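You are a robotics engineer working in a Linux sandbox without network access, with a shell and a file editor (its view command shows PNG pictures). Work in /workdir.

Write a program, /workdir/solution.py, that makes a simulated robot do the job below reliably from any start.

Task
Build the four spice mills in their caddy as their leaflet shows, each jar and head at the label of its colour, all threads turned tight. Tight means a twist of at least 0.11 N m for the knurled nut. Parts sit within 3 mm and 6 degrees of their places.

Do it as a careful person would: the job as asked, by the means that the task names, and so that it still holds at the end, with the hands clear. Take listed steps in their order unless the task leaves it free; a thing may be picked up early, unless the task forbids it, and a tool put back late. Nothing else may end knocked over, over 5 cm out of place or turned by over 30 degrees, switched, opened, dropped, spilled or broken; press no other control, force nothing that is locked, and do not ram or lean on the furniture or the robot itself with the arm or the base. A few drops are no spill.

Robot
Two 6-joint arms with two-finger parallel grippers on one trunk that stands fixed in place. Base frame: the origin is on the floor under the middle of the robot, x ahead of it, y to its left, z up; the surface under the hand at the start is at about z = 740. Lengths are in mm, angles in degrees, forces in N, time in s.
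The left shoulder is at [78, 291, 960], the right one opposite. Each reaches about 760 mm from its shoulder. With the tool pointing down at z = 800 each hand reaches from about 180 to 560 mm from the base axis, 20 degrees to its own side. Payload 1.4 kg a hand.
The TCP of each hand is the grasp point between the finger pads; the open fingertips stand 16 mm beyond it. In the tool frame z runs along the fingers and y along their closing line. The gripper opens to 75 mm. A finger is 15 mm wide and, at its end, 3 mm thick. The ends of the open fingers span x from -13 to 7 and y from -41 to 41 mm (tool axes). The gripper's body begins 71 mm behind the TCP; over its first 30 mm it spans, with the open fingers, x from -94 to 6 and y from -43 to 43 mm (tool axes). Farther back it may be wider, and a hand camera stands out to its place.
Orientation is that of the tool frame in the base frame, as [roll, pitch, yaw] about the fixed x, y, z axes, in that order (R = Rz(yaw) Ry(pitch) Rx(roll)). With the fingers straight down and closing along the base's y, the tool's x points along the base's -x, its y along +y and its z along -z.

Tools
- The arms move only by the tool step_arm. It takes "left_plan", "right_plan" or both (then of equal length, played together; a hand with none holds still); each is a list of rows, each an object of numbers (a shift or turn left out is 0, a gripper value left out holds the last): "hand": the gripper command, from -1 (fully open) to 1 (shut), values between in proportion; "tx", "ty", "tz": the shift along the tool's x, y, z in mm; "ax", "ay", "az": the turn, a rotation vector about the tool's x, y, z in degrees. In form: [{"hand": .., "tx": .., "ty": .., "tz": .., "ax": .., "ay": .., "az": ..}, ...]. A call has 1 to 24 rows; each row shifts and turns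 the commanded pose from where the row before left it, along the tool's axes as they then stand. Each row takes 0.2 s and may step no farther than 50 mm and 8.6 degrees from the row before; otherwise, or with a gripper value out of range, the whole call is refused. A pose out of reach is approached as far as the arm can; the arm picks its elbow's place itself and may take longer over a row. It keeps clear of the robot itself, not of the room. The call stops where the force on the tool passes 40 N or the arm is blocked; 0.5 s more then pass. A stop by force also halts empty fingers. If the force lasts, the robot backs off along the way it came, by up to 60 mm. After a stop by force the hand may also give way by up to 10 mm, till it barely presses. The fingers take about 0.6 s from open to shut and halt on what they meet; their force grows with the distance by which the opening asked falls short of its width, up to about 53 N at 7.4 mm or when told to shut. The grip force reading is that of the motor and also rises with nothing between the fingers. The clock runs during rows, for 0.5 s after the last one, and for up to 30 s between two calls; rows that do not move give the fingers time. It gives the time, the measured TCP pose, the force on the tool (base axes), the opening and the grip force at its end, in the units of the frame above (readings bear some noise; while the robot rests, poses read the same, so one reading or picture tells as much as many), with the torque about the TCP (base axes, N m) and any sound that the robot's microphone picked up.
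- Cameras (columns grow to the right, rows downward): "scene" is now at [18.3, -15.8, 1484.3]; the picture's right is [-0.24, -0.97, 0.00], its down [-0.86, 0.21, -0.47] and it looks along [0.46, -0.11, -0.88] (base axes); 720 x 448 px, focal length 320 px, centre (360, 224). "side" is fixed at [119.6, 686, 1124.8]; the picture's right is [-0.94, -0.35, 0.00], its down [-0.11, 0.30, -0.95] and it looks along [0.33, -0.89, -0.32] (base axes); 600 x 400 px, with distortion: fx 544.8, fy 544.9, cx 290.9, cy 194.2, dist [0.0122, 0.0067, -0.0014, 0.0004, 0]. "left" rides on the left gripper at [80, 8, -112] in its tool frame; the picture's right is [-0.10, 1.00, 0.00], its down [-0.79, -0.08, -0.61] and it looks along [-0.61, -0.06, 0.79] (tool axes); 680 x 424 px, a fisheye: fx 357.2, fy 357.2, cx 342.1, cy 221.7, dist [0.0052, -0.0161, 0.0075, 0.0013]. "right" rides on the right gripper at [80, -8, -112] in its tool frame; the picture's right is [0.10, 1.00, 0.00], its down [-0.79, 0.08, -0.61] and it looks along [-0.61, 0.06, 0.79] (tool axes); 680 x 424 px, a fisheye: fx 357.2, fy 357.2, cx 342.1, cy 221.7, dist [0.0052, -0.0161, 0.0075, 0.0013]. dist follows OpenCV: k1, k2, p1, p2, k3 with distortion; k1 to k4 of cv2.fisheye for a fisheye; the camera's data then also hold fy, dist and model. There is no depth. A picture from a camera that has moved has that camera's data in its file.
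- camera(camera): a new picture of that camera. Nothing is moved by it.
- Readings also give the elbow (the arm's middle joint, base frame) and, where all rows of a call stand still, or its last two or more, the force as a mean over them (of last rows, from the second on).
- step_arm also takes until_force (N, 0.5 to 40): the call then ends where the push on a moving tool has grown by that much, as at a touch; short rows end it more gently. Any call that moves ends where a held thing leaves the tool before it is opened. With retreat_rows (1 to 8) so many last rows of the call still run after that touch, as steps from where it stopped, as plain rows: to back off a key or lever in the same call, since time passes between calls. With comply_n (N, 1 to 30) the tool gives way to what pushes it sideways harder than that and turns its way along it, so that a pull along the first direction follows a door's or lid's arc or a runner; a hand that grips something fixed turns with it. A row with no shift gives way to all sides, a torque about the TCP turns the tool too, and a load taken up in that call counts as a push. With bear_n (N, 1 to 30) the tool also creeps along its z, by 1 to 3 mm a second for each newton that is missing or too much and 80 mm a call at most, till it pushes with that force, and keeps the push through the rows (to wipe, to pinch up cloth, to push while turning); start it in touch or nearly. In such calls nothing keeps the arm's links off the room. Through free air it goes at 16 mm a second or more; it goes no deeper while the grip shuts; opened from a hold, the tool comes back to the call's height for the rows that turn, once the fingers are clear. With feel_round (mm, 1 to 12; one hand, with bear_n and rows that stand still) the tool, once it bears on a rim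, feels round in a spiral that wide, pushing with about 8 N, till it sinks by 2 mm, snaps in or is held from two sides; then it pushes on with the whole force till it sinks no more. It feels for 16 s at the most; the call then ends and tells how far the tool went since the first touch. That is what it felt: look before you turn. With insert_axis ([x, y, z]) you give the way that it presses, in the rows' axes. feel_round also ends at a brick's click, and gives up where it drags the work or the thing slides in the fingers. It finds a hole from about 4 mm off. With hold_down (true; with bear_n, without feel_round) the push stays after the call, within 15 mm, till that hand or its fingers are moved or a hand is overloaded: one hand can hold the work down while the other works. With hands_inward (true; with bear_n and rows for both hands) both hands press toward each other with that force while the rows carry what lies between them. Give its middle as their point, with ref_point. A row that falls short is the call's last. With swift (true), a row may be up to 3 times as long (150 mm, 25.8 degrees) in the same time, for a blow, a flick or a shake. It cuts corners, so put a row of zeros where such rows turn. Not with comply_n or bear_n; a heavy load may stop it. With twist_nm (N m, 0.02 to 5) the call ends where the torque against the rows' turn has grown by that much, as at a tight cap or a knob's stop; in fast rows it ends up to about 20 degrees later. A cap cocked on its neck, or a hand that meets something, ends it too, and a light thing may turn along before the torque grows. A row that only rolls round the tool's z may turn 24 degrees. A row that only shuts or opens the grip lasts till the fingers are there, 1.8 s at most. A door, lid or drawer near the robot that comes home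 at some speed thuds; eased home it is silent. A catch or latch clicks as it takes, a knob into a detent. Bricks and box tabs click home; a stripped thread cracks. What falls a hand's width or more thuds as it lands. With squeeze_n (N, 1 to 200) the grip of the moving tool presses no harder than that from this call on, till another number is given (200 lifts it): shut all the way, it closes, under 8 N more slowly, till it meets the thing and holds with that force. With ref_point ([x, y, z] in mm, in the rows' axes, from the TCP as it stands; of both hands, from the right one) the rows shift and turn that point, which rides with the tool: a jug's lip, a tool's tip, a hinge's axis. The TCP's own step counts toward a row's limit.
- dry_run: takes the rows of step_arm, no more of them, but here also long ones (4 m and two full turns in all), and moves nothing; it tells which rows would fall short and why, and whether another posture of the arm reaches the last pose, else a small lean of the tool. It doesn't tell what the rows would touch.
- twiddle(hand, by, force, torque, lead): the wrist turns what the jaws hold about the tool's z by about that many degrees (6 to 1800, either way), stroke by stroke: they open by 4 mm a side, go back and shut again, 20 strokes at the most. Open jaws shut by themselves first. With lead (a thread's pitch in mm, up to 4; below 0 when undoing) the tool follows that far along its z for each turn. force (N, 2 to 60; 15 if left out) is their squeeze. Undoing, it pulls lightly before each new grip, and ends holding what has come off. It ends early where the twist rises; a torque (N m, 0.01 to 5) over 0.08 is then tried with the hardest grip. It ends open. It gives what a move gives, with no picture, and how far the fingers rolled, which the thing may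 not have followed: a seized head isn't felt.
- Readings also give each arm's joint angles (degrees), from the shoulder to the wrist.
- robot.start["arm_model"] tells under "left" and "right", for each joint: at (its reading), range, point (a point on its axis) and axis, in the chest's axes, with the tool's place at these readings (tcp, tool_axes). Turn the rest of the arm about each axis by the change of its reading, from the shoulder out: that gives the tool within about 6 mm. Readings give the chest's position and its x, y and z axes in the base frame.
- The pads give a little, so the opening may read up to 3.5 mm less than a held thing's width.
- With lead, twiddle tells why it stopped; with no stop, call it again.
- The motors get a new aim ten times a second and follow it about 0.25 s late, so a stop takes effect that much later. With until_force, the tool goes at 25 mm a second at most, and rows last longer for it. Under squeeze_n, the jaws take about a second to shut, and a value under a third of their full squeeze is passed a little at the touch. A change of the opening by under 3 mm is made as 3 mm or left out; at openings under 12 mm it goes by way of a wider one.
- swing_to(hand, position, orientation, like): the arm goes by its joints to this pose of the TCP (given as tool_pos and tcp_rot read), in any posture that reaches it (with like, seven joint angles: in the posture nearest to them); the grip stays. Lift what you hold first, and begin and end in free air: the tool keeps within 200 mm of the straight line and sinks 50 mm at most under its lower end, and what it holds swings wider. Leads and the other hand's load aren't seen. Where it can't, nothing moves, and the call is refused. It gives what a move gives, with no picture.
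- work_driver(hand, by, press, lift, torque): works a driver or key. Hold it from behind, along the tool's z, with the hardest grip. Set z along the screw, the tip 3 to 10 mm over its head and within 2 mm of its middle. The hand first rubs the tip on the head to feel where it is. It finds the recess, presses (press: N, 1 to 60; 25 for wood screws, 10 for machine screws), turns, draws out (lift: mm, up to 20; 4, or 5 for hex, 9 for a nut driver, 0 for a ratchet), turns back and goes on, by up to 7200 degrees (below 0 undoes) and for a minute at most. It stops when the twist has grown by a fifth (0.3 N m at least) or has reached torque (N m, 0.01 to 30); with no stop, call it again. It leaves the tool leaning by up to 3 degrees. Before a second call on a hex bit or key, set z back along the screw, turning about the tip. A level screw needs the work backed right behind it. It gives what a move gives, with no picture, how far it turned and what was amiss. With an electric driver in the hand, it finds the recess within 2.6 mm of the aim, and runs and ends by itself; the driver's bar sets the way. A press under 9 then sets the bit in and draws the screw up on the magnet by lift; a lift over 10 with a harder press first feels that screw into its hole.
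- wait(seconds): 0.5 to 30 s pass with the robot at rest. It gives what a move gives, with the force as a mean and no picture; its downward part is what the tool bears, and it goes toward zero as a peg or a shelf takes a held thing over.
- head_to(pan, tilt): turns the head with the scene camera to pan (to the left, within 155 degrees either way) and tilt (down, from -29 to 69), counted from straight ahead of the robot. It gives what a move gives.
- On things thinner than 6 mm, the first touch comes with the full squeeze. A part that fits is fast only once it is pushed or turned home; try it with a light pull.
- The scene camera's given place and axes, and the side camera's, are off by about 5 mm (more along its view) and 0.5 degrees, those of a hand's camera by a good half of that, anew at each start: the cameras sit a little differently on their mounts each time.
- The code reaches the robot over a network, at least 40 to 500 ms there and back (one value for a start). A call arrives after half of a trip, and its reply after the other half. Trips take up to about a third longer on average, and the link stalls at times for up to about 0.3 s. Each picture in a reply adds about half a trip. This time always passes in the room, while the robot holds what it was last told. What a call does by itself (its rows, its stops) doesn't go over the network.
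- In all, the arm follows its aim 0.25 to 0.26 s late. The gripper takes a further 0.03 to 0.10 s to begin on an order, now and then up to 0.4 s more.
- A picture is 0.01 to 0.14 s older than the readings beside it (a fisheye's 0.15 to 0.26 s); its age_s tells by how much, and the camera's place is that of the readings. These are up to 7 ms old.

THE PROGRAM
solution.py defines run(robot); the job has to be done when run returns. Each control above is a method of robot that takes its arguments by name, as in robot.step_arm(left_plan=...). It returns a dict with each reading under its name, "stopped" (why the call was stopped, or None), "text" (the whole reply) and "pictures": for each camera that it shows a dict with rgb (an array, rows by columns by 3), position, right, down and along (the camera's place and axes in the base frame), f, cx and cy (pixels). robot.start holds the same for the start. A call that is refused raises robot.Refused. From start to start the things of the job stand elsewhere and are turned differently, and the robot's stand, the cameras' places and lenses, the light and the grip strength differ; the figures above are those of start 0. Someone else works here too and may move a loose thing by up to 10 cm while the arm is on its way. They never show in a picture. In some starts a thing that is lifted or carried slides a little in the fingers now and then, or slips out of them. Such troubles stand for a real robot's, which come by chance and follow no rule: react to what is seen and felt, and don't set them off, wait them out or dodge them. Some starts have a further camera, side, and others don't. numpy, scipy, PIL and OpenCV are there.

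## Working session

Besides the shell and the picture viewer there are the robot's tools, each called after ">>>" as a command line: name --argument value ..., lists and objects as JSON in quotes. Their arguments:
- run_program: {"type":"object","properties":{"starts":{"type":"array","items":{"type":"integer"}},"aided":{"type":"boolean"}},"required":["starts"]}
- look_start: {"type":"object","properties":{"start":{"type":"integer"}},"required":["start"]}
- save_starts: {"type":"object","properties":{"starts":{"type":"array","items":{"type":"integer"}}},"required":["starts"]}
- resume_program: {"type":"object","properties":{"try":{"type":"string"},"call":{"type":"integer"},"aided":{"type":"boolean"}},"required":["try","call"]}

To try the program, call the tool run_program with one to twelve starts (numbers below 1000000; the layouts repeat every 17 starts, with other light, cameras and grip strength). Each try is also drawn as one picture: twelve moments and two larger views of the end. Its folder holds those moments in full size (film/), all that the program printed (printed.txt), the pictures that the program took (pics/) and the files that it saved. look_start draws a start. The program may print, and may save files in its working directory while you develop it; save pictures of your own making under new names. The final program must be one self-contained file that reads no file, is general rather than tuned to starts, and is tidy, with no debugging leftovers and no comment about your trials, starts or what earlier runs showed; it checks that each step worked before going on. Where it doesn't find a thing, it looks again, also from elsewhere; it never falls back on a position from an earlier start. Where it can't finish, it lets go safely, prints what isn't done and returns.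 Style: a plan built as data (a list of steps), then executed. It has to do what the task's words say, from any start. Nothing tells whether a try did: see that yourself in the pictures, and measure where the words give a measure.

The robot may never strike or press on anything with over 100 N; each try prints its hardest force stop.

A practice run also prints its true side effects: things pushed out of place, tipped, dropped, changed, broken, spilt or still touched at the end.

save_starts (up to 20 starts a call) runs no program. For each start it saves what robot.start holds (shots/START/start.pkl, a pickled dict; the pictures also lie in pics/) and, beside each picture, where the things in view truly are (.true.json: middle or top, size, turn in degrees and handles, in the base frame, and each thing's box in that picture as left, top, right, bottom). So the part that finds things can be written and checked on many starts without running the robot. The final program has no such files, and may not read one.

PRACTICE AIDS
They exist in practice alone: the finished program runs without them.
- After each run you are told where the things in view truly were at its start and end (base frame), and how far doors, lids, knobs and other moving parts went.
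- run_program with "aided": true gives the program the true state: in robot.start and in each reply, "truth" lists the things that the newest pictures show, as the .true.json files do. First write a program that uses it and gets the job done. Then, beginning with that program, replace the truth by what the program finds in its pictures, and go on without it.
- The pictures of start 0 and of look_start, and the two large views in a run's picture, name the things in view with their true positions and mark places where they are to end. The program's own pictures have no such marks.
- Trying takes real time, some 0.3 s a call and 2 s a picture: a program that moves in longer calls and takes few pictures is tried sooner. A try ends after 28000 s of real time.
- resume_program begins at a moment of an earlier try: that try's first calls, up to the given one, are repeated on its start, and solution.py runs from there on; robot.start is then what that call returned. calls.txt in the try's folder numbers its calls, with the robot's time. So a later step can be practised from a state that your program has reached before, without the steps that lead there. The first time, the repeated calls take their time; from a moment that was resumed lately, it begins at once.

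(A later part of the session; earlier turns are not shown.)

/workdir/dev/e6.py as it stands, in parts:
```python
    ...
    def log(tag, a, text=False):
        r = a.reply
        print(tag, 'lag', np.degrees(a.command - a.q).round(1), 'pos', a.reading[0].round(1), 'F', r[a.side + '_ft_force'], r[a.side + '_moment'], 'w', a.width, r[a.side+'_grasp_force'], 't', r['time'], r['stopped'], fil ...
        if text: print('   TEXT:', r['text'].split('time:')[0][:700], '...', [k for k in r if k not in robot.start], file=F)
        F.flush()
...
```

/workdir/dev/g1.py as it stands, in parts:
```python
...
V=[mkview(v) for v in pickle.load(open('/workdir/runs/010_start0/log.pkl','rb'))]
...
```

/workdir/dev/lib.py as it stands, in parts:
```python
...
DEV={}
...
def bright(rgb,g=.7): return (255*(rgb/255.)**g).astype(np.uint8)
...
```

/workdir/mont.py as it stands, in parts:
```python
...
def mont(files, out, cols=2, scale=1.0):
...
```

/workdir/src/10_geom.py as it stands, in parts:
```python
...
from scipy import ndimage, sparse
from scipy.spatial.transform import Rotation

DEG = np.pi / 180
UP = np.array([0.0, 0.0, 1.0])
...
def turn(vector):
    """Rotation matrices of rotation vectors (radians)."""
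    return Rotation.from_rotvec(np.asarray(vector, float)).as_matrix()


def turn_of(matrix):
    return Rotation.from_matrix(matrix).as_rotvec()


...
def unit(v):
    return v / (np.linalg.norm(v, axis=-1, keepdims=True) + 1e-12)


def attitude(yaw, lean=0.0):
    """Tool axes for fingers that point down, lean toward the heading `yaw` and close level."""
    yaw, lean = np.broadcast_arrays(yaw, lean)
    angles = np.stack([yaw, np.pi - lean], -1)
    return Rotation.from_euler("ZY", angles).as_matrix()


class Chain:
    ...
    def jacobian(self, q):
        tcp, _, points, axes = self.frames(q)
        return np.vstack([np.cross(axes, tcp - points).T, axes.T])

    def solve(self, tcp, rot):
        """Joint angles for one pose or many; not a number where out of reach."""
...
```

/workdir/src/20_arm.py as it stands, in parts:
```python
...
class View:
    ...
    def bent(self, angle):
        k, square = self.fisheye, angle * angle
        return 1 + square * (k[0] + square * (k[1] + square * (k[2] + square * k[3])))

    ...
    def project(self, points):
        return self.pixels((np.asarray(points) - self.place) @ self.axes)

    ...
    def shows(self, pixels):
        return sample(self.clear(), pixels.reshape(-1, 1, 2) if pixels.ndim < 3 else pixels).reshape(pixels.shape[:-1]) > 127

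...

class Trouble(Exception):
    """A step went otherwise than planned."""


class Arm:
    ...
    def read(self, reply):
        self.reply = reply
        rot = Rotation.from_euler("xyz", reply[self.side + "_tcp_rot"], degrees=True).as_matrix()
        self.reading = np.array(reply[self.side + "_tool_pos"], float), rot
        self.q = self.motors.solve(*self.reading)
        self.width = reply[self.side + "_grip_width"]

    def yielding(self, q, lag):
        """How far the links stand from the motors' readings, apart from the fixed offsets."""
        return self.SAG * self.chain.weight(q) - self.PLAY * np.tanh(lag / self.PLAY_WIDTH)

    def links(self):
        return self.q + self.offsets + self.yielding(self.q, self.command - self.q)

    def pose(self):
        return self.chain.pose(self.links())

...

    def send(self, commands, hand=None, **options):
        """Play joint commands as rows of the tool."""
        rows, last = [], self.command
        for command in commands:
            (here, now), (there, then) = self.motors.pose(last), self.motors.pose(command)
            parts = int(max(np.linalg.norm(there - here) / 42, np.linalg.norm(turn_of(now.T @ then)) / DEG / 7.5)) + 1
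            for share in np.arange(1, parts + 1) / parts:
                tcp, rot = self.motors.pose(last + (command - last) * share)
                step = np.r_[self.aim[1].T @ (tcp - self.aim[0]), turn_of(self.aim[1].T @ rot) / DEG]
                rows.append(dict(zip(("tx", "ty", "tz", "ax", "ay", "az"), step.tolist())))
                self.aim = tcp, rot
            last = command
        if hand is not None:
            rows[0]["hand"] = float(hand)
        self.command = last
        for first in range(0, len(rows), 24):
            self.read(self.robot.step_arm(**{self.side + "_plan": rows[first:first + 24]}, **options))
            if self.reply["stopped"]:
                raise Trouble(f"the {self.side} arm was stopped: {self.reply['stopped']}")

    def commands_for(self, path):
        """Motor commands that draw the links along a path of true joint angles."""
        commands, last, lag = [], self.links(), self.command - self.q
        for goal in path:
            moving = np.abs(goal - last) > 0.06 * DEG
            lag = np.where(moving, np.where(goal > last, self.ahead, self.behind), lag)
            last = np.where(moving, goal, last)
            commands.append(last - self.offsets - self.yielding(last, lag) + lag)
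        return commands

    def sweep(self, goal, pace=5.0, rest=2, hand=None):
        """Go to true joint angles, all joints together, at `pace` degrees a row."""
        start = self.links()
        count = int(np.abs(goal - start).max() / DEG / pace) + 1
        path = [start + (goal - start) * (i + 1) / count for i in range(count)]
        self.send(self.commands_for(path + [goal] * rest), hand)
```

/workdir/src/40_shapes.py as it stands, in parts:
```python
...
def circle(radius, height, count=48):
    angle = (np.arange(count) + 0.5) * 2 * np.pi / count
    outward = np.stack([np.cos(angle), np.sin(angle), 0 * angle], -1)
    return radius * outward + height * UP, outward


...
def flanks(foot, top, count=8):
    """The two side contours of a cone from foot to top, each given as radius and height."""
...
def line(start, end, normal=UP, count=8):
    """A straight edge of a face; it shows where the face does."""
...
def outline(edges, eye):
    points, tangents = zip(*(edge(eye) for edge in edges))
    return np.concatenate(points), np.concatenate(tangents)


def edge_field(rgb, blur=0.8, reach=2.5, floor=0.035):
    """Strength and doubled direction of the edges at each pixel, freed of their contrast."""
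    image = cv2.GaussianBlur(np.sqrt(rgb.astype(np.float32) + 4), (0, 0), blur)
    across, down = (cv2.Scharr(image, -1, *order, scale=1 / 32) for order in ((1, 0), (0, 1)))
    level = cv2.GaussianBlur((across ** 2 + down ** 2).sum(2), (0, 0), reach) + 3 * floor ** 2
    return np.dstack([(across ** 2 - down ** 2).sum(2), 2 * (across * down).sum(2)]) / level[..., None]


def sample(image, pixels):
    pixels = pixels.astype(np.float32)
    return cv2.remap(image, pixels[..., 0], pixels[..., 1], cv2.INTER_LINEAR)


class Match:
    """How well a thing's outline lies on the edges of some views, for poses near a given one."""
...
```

View /workdir/v/a.png

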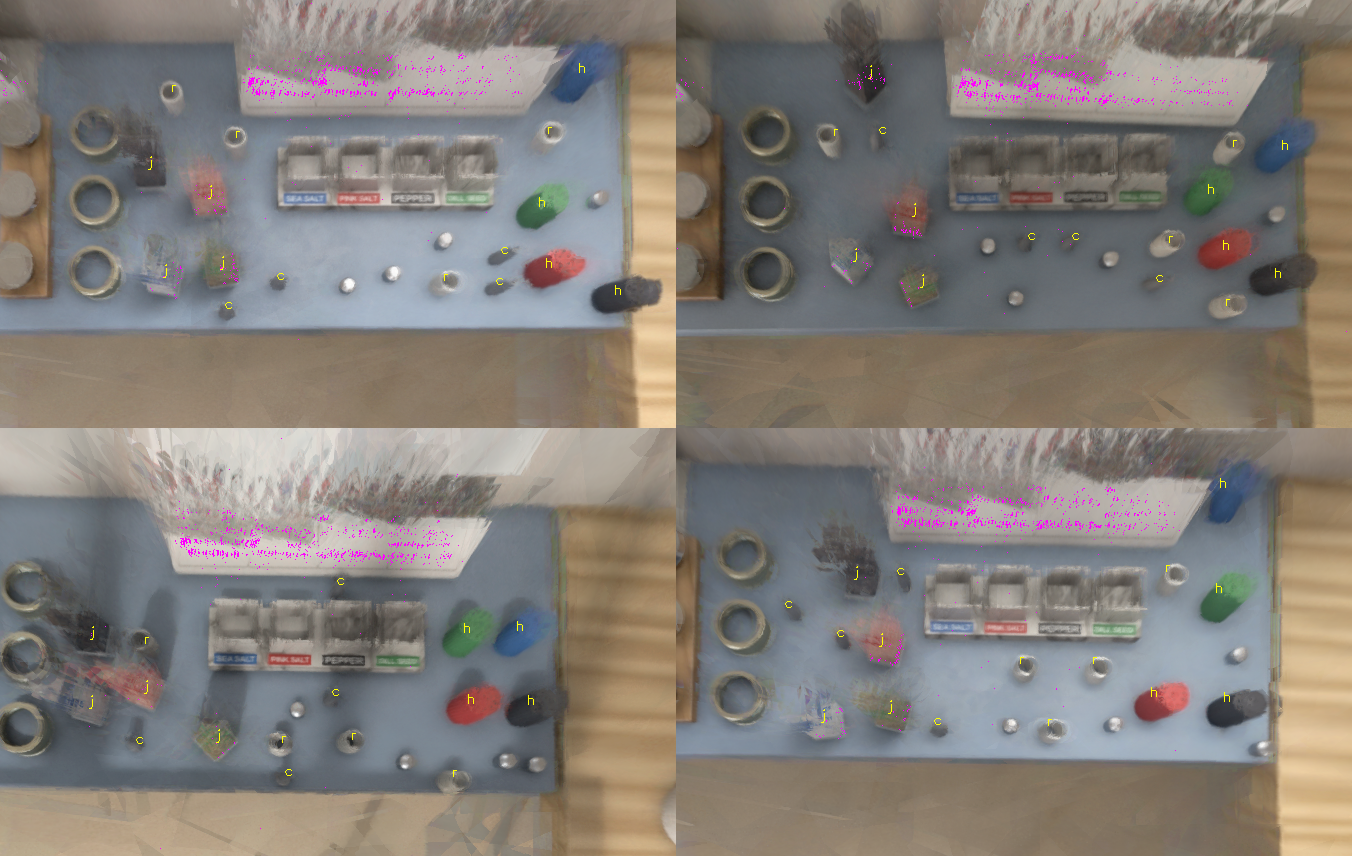

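```bash
cd /workdir
python - <<'EOF'
s=open('/workdir/src/20_arm.py').read()
a=s.index('    def send(self'); s=s[:a]
s+='''    def send(self, commands, hand=None, **options):
        """Play joint commands as rows of the tool."""
        rows, last = [], self.command
        for command in commands:
            (here, now), (there, then) = self.motors.pose(last), self.motors.pose(command)
            parts = int(max(np.linalg.norm(there - here) / 42, np.linalg.norm(turn_of(now.T @ then)) / DEG / 7.5)) + 1
            for share in np.arange(1, parts + 1) / parts:
                tcp, rot = self.motors.pose(last + (command - last) * share)
                step = np.r_[self.aim[1].T @ (tcp - self.aim[0]), turn_of(self.aim[1].T @ rot) / DEG]
                rows.append(dict(zip(("tx", "ty", "tz", "ax", "ay", "az"), step.tolist())))
                self.aim = tcp, rot
            last = command
        if hand is not None:
            rows[0]["hand"] = float(hand)
        self.command = last
        for first in range(0, len(rows), 24):
            self.read(self.robot.step_arm(**{self.side + "_plan": rows[first:first + 24]}, **options))
            why = self.reply["stopped"] or next((key for key in self.reply if "out of reach" in key), None)
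            if why:
                self.hold_still()
                raise Trouble(f"the {self.side} arm was stopped: {why}")

    def hold_still(self):
        """Make the pose that the motors read the commanded one."""
        self.command, self.aim = self.q.copy(), self.reading
        angles = Rotation.from_matrix(self.aim[1]).as_euler("xyz", degrees=True)
        try:
            self.read(self.robot.swing_to(hand=self.side, position=self.aim[0].tolist(), orientation=angles.tolist(),
                                          like=self.reply[self.side + "_joint angles"]))
        except self.robot.Refused:
            pass

    def follow(self, path, hand=None, free=True, **options):
        """Draw the links along a path of true joint angles; in free air, learn how far each joint trails."""
        commands, last, lag, way = [], self.links(), self.command - self.q, np.zeros(6)
        for goal in path:
            moving = np.abs(goal - last) > 0.04 * DEG
            way = np.where(moving, np.sign(goal - last), way)
            lag = np.where(moving, np.where(way > 0, self.ahead, self.behind), lag)
            last = np.where(moving, goal, last)
            commands.append(last - self.offsets - self.yielding(last, lag) + lag)
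        self.send(commands, hand, **options)
        if free:
            change = np.clip(self.command - self.q - lag, -0.6 * DEG, 0.6 * DEG) * np.abs(way)
            self.ahead = np.clip(self.ahead + change * np.where(way > 0, 0.9, 0.4), 0.2 * self.STICK, 2.2 * self.STICK)
            self.behind = np.clip(self.behind + change * np.where(way < 0, 0.9, 0.4), -2.2 * self.STICK, -0.2 * self.STICK)

    def sweep(self, *goals, hand=None):
        """Go through true joint angles, all joints together, and ease into the last."""
        path = [self.links()]
        for goal in goals:
            count = int(np.abs(goal - path[-1]).max() / DEG / 5) + 1
            path += list(np.linspace(path[-1], goal, count + 1)[1:])
        before, end = path[-2:]
        self.follow(path[1:-1] + [end + (before - end) * share for share in (0.4, 0.12, 0, 0)], hand, free=False)

    def reaches(self, q, margin=3.0):
        """Whether true joint angles lie well within the joints' ranges, with the elbow bent."""
        low, high = self.chain.limits.T + self.offsets
        low = np.maximum(low, [-np.inf, -np.inf, STRAIGHT + self.offsets[2] + 12 * DEG] + [-np.inf] * 3)
        return ((q > low + margin * DEG) & (q < high - margin * DEG)).all(-1)

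    def joints_for(self, tcp, rot):
        q = self.chain.solve(tcp, rot)
        if not self.reaches(q, 1.0).all():
            raise Trouble(f"a pose lies out of the {self.side} arm's reach")
        return q

    def glide(self, tcp, rot, pace=8.0, free=True):
        """Go straight to a true pose, `pace` mm a row, and ease into it."""
        here, now = self.pose()
        swing = turn_of(rot @ now.T)
        count = int(max(np.linalg.norm(tcp - here), np.linalg.norm(swing) * 150) / pace) + 1
        shares = np.r_[np.arange(1, count), count - 0.3, count, count][:, None] / count
        self.follow(self.joints_for(here + shares * (tcp - here), turn(shares * swing) @ now), free=free)

    def settle(self, tcp, rot, point, within=(0.35, 0.35, 0.7, 0.8, 0.8, 0.8), tries=8):
        """Bring a point of the tool to its place (mm, degrees), moving only the joints that are worth their jitter."""
        scale = 1 / (np.array(within) * [1, 1, 1, DEG, DEG, DEG])
        for attempt in range(tries + 1):
            q = self.links()
            here, now = self.chain.pose(q)
            error = np.r_[tcp + rot @ point - here - now @ point, turn_of(rot @ now.T)] * scale
            if np.abs(error).max() < 1 or attempt == tries:
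                DEV.setdefault("settle", []).append((attempt, error / scale))  #DEV
                return
            slopes = self.chain.jacobian(q)
            slopes[:3] += np.cross(slopes[3:].T, now @ point).T
            slopes *= scale[:, None]
            choices = []
            for used in lattice(*[(0, 1)] * 6)[1:]:
                step = np.linalg.lstsq(slopes * used, error, rcond=None)[0]
                jitter = used * np.where(step * (self.command - self.q) > 0, 0.06, 0.13) * DEG
                choices.append((((error - slopes @ step) ** 2).sum() + ((slopes * jitter) ** 2).sum(), step))
            step = min(choices, key=lambda choice: choice[0])[1]
            self.follow([q + 0.6 * step, q + step, q + step])

    def open(self, width):
        self.send([self.command] * 3, hand=np.clip(1 - width / 37.5, -1, 1))

    def shut(self, force):
        self.send([self.command] * 3, hand=1, squeeze_n=force)
'''
s=s.replace('''class Trouble(Exception):''','''STRAIGHT = 13.8 * DEG


class Trouble(Exception):''')
open('/workdir/src/20_arm.py','w').write(s)

g=open('/workdir/src/10_geom.py').read()
g=g.replace('''def attitude(yaw''','''def about_z(angle):
    return turn(np.multiply.outer(angle, UP))


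def lattice(*axes):
    return np.stack(np.meshgrid(*axes, indexing="ij"), -1).reshape(-1, len(axes))


def span(half, step):
    return np.arange(-int(half / step), int(half / step) + 1) * step


def attitude(yaw''')
open('/workdir/src/10_geom.py','w').write(g)
EOF
cat > src/45_find.py <<'EOF'


# ---------------------------------------------------------------- the things of the job

TABLE = 740.0
AREA = (200, 800, -620, 380)
POCKETS = 78.0 * np.array([1.5, 0.5, -0.5, -1.5])
COLOURS = {"blue": (40, 80, 160), "red": (165, 45, 45), "black": (50, 50, 50), "green": (50, 125, 65)}


def rectangle(x, y, half_x, half_y, height):
    corners = [(x + a * half_x, y + b * half_y, height) for a, b in ((1, 1), (-1, 1), (-1, -1), (1, -1))]
    return [line(corners[k - 1], corners[k], count=5) for k in range(4)]


def jar_face(axes):
    edges = [((22.5, -18, z), (22.5, 18, z)) for z in (31.5, 49.5)]
    edges += [((22.5, y, 32), (22.5, y, 49)) for y in (-18, 18)] + [((21, y, 8), (21, y, 62)) for y in (-21, 21)]
    return [line(axes @ start, axes @ end, axes[:, 0], 6) for start, end in edges]


COLLAR = [rim(18.8, 91.3), rim(16.3, 91.3), rim(18.8, 79, 1), flanks((18.8, 79), (18.8, 91), 4), flanks((2.7, 96), (2.7, 118))]
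GLASS = [edge for k in range(4) for edge in jar_face(about_z(k * np.pi / 2))]
OUTLINES = {
    "jar": COLLAR + GLASS,
    "ring": [rim(15.2, 17), rim(11.2, 17), rim(15.2, 0, 1), flanks((15.2, 0), (15.2, 17), 5)],
    "cone": [rim(7.3, 26, count=24), rim(3.2, 26, count=16), rim(9.8, 0, 1, 32),
             flanks((9.9, 0), (7.8, 15), 5), flanks((7.3, 16), (7.3, 26), 4)],
    "head": [rim(22.5, 30, count=64), rim(3, 30, count=16), rim(22.6, 0, 1, 64), flanks((22.7, 0), (22.7, 29))],
    "nut": [rim(7.6, 14, count=32), rim(11, 10.5, count=32), rim(11, 0, 1, 32), flanks((11, 0), (11, 10.5), 3)],
    "caddy": [edge for y in POCKETS for edge in rectangle(0, y, 24.5, 24.5, 28.7) + rectangle(0, y, 29.5, 29.5, 28.7)
              + rectangle(-42.8, y, 7.5, 30.8, 11.5)],
}
# Solids: half length, half width, rounding, bottom, top.
SOLIDS = {
    "jar": [(21, 21, 1.5, 0, 77), (0, 0, 18.8, 77, 91.3), (0, 0, 2.7, 91, 119.5)],
    "ring": [(0, 0, 15.2, 0, 17)],
    "cone": [(0, 0, 9.8, 0, 5), (0, 0, 8.3, 5, 15), (0, 0, 7.3, 15, 26)],
    "head": [(0, 0, 22.7, 0, 30)],
    "nut": [(0, 0, 11, 0, 10.5), (0, 0, 8.5, 10, 14)],
    "caddy": [(29.5, 146.5, 0, 0, 28.7), (54, 156, 0, 0, 11.5)],
    "leaflet": [(3, 215, 0, -20, 310)],
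    "bench": [(150, 500, 0, -300, 0)],
}
TOPS = {"jar": (91.3, [18.8, 16.3]), "head": (30, [22.5]), "ring": (17, [15.2, 11.2]), "cone": (26, [7.3, 3.2]), "nut": (12.5, [7.6, 11])}


class Thing:
    """A thing of a kind, with the place of its foot's middle and its axes."""

    def __init__(self, kind, place, axes=np.eye(3), score=0.0):
        self.kind, self.place, self.axes, self.score, self.colour = kind, np.array(place, float), axes, score, None

    def __str__(self):
        return f"{self.colour} {self.kind}" if self.colour else self.kind

    @property
    def yaw(self):
        return np.arctan2(self.axes[1, 0], self.axes[0, 0])

    def distance(self, points):
        x, y, z = np.moveaxis((points - self.place) @ self.axes, -1, 0)
        nearest = np.inf
        for half_x, half_y, rounding, bottom, top in SOLIDS[self.kind]:
            a, b = np.abs(x) - half_x, np.abs(y) - half_y
            aside = np.hypot(np.maximum(a, 0), np.maximum(b, 0)) + np.minimum(np.maximum(a, b), 0) - rounding
            nearest = np.minimum(nearest, np.maximum(aside, np.maximum(bottom - z, z - top)))
        return nearest

    def hull(self):
        """Points on its surface."""
        outward = circle(1, 0, 12)[1]
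        return np.concatenate([outward * (rounding + 1.3 * half) + height * UP
                               for half, _, rounding, bottom, top in SOLIDS[self.kind] for height in (bottom, top)])


def covered_by(things):
    """A test of which points these things hide from a view."""
    def hidden(view, points):
        probes = points + np.geomspace(1.5, 220, 26)[:, None, None] * unit(view.place - points)
        probes = np.where(np.linalg.norm(probes - points, axis=-1, keepdims=True) < np.linalg.norm(view.place - points[0]), probes, view.place)
        return np.any([(thing.distance(probes) < -1.0).any(0) for thing in things] + [np.zeros(len(points), bool)], 0)
    return hidden


def nearby(views, place, reach=430):
    return [view for view in views if np.linalg.norm(view.place - place) < reach]


def refine(thing, views, sideways=3.0, upward=0.0, edges=None, hidden=None):
    """Move and turn a standing thing to where its outline fits several views best."""
    edges = edges or OUTLINES[thing.kind]
    turning = {"jar": 3.0, "caddy": 1.0}.get(thing.kind, 0.0) * DEG * (edges is not COLLAR)
    for reach, rise, step in ((sideways, upward, 1.0), (0.75, min(upward, 0.75), 0.25)):
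        match = Match(edges, views, thing.place, thing.axes, hidden)
        places = thing.place + lattice(span(reach, step), span(reach, step), span(rise, step))
        thing.place = places[match(places, thing.axes).argmax()]
        axes = about_z(span(1, 0.1) * turning) @ thing.axes
        scores = match(np.tile(thing.place, (len(axes), 1)), axes)
        thing.axes, thing.score = axes[scores.argmax()], scores.max()
    thing.seen = len(match.terms)
    return thing


def fit(thing, views, doubts, reach=4.0, hidden=None, frame=np.eye(3), edges=None):
    """The pose near a thing's present one that fits close views best, and its score.

    `doubts` tell how well its place (mm) and its turn (degrees) along the axes of `frame` are known.
    """
    edges = edges or OUTLINES[thing.kind]
    doubts = np.array(doubts) * [1, 1, 1, DEG, DEG, DEG] + 1e-9
    middle = SOLIDS[thing.kind][0][4] / 2 * UP

    def poses(changes):
        axes = turn(changes[:, 3:] @ frame.T) @ thing.axes
        return thing.place + changes[:, :3] @ frame.T + (thing.axes - axes) @ middle, axes

    match = Match(edges, views, thing.place, thing.axes, hidden)
    sight = unit((views[0].place - thing.place) @ frame)
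    across = np.linalg.svd(sight[None])[2][1:]
    changes = np.pad(lattice(span(reach, 0.4), span(reach, 0.4)) @ across, ((0, 0), (0, 3)))
    mean = changes[match(*poses(changes)).argmax()]
    mean[:3] -= sight * (mean[:3] @ (sight / doubts[:3] ** 2)) / (sight @ (sight / doubts[:3] ** 2))
    place, axes = poses(mean[None])
    match = Match(edges, views, place[0], axes[0], hidden)
    spread, chance = np.diag(np.minimum(doubts, [1, 1, 1] + [4 * DEG] * 3) ** 2), np.random.default_rng(0)
    for _ in range(14):
        changes = mean + chance.standard_normal((240, 6)) @ np.linalg.cholesky(spread + np.diag((0.01 * doubts) ** 2)).T
        merit = 8 * match(*poses(changes)) - 2 * np.log1p((changes / doubts) ** 2 / 4).sum(1)
        best = changes[np.argsort(-merit)[:30]]
        mean, spread = best.mean(0), 0.3 * spread + 0.7 * (best - mean).T @ (best - mean) / len(best)
    place, axes = poses(mean[None])
    return Thing(thing.kind, place[0], axes[0], match(place, axes)[0])


def jar_axes(jar, views):
    turns = about_z(np.arange(-45, 45, 2.0) * DEG)
    return turns[np.argmax([Match(GLASS, views, jar.place, axes)(jar.place[None], axes)[0] for axes in turns])]


def level_cells(area, cell, height):
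    return np.dstack(np.meshgrid(np.arange(*area[:2], cell), np.arange(*area[2:], cell), [height], indexing="ij"))


def level_field(views, height, area, cell):
    """The edges of all views, laid on one level and averaged."""
    cells, total, count = level_cells(area, cell, height), 0, 0
    for view in views:
        pixels = view.project(cells)
        near = np.linalg.norm(cells - view.place, axis=-1) < 450
        seen = cv2.erode((view.shows(pixels) & near).astype(np.uint8), np.ones((5, 5)))
        total, count = total + edge_field(sample(view.rgb, pixels), 0.8, 3.0, 0.05) * seen[..., None], count + seen
    return cells, total / (count[..., None] + 2.0).astype(np.float32)


def correlate(field, points, tangents, cell):
    """Support, at each cell, of level edges about that cell."""
    half = int(np.abs(points[:, :2]).max() / cell) + 4
    kernel = np.zeros((2 * half + 1, 2 * half + 1, 2), np.float32)
    y, x = tangents[:, :2].T
    np.add.at(kernel, tuple((points[:, :2] / cell + half).round().astype(int).T), np.stack([y * y - x * x, -2 * x * y], -1))
    kernel = cv2.GaussianBlur(kernel, (0, 0), 0.7) / len(points)
    return sum(cv2.filter2D(field[..., k], -1, kernel[..., k], borderType=cv2.BORDER_CONSTANT) for k in (0, 1))


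def candidates(kind, views, known=(), area=AREA, count=10, upward=0.0, cell=1.25):
    """The likeliest standing things of a kind, apart from the known things, the best first."""
    height, radii = TOPS[kind]
    cells, field = level_field(views, TABLE + height, area, cell)
    support = correlate(field, *outline([rim(radius, 0, count=120) for radius in radii], UP), cell)
    peaks = np.argwhere(support == ndimage.maximum_filter(support, 15))
    found = []
    for row, column in peaks[np.argsort(-support[tuple(peaks.T)])]:
        thing = Thing(kind, cells[row, column] - height * UP)
        if len(found) == count or any(other.distance(thing.place + 5 * UP) < 0.6 * max(radii) for other in [*known, *found]):
            continue
        near, hidden = nearby(views, thing.place), covered_by([t for t in known if np.linalg.norm(t.place - thing.place) < 250])
        if kind == "jar":
            thing.axes = jar_axes(refine(thing, near, 3, upward, COLLAR), near)
        found.append(refine(thing, near, 3, upward, hidden=hidden))
    return sorted(found, key=lambda thing: -thing.score)


def find_caddy(views, upward=8.0, cell=1.5):
    found = []
    for height in span(upward, 4):
        cells, field = level_field(views, TABLE + height + 28.7, AREA, cell)
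        points, tangents = outline(OUTLINES["caddy"], 1000 * UP)
        rims = points[:, 2] > 20
        for axes in about_z(span(45, 1.5) * DEG):
            support = correlate(field, points[rims] @ axes.T, tangents[rims] @ axes.T, cell)
            found.append(Thing("caddy", cells.reshape(-1, 3)[support.argmax()] - 28.7 * UP, axes, support.max()))
    caddy = max(found, key=lambda thing: thing.score)
    return refine(caddy, nearby(views, caddy.place), 3, 4)


def colour_at(points, views, hidden):
    """The usual colour at some points, over the views that show them."""
    colours = [np.zeros((0, 3))]
    for view in views:
        pixels = view.project(points)
        colours.append(sample(view.rgb, pixels[None])[0][view.shows(pixels) & ~hidden(view, points)])
    return np.median(np.concatenate(colours), 0)


def name_colours(seen):
    """Share out the four colours' names among four colours seen."""
    def hue(rgb):
        logs = np.log(np.array(rgb, float) + 8)
        return logs - logs.mean(-1, keepdims=True)
    unlike = np.linalg.norm(hue(seen)[:, None] - 0.7 * hue(list(COLOURS.values())), axis=-1)
    return [list(COLOURS)[k] for k in linear_sum_assignment(unlike ** 2)[1]]
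EOF
sed -i 's/^from scipy.spatial.transform import Rotation/from scipy.optimize import linear_sum_assignment\nfrom scipy.spatial.transform import Rotation/' src/10_geom.py
cd dev; cat > b1.py <<'EOF'
from g1 import *
# bench corner from two right-camera views
ims=[]
for k in (1,0):
    v=V[k]; im=bright(v.rgb)
    for x,z,c in ((150,800,(255,0,0)),(150,850,(0,255,0)),(150,893,(255,255,0)),(100,893,(0,255,255)),(100,850,(255,0,255))):
        for y in range(100,700,25): cv2.circle(im,tuple(v.project(np.array([x,y,z],float)).astype(int)),1,c,-1)
    ims.append(im[::-1,::-1,::-1][150:,:340])
mont(ims,'/workdir/v/a.png',2,1.9)
EOF
python b1.py
```

```text
(no output)
```

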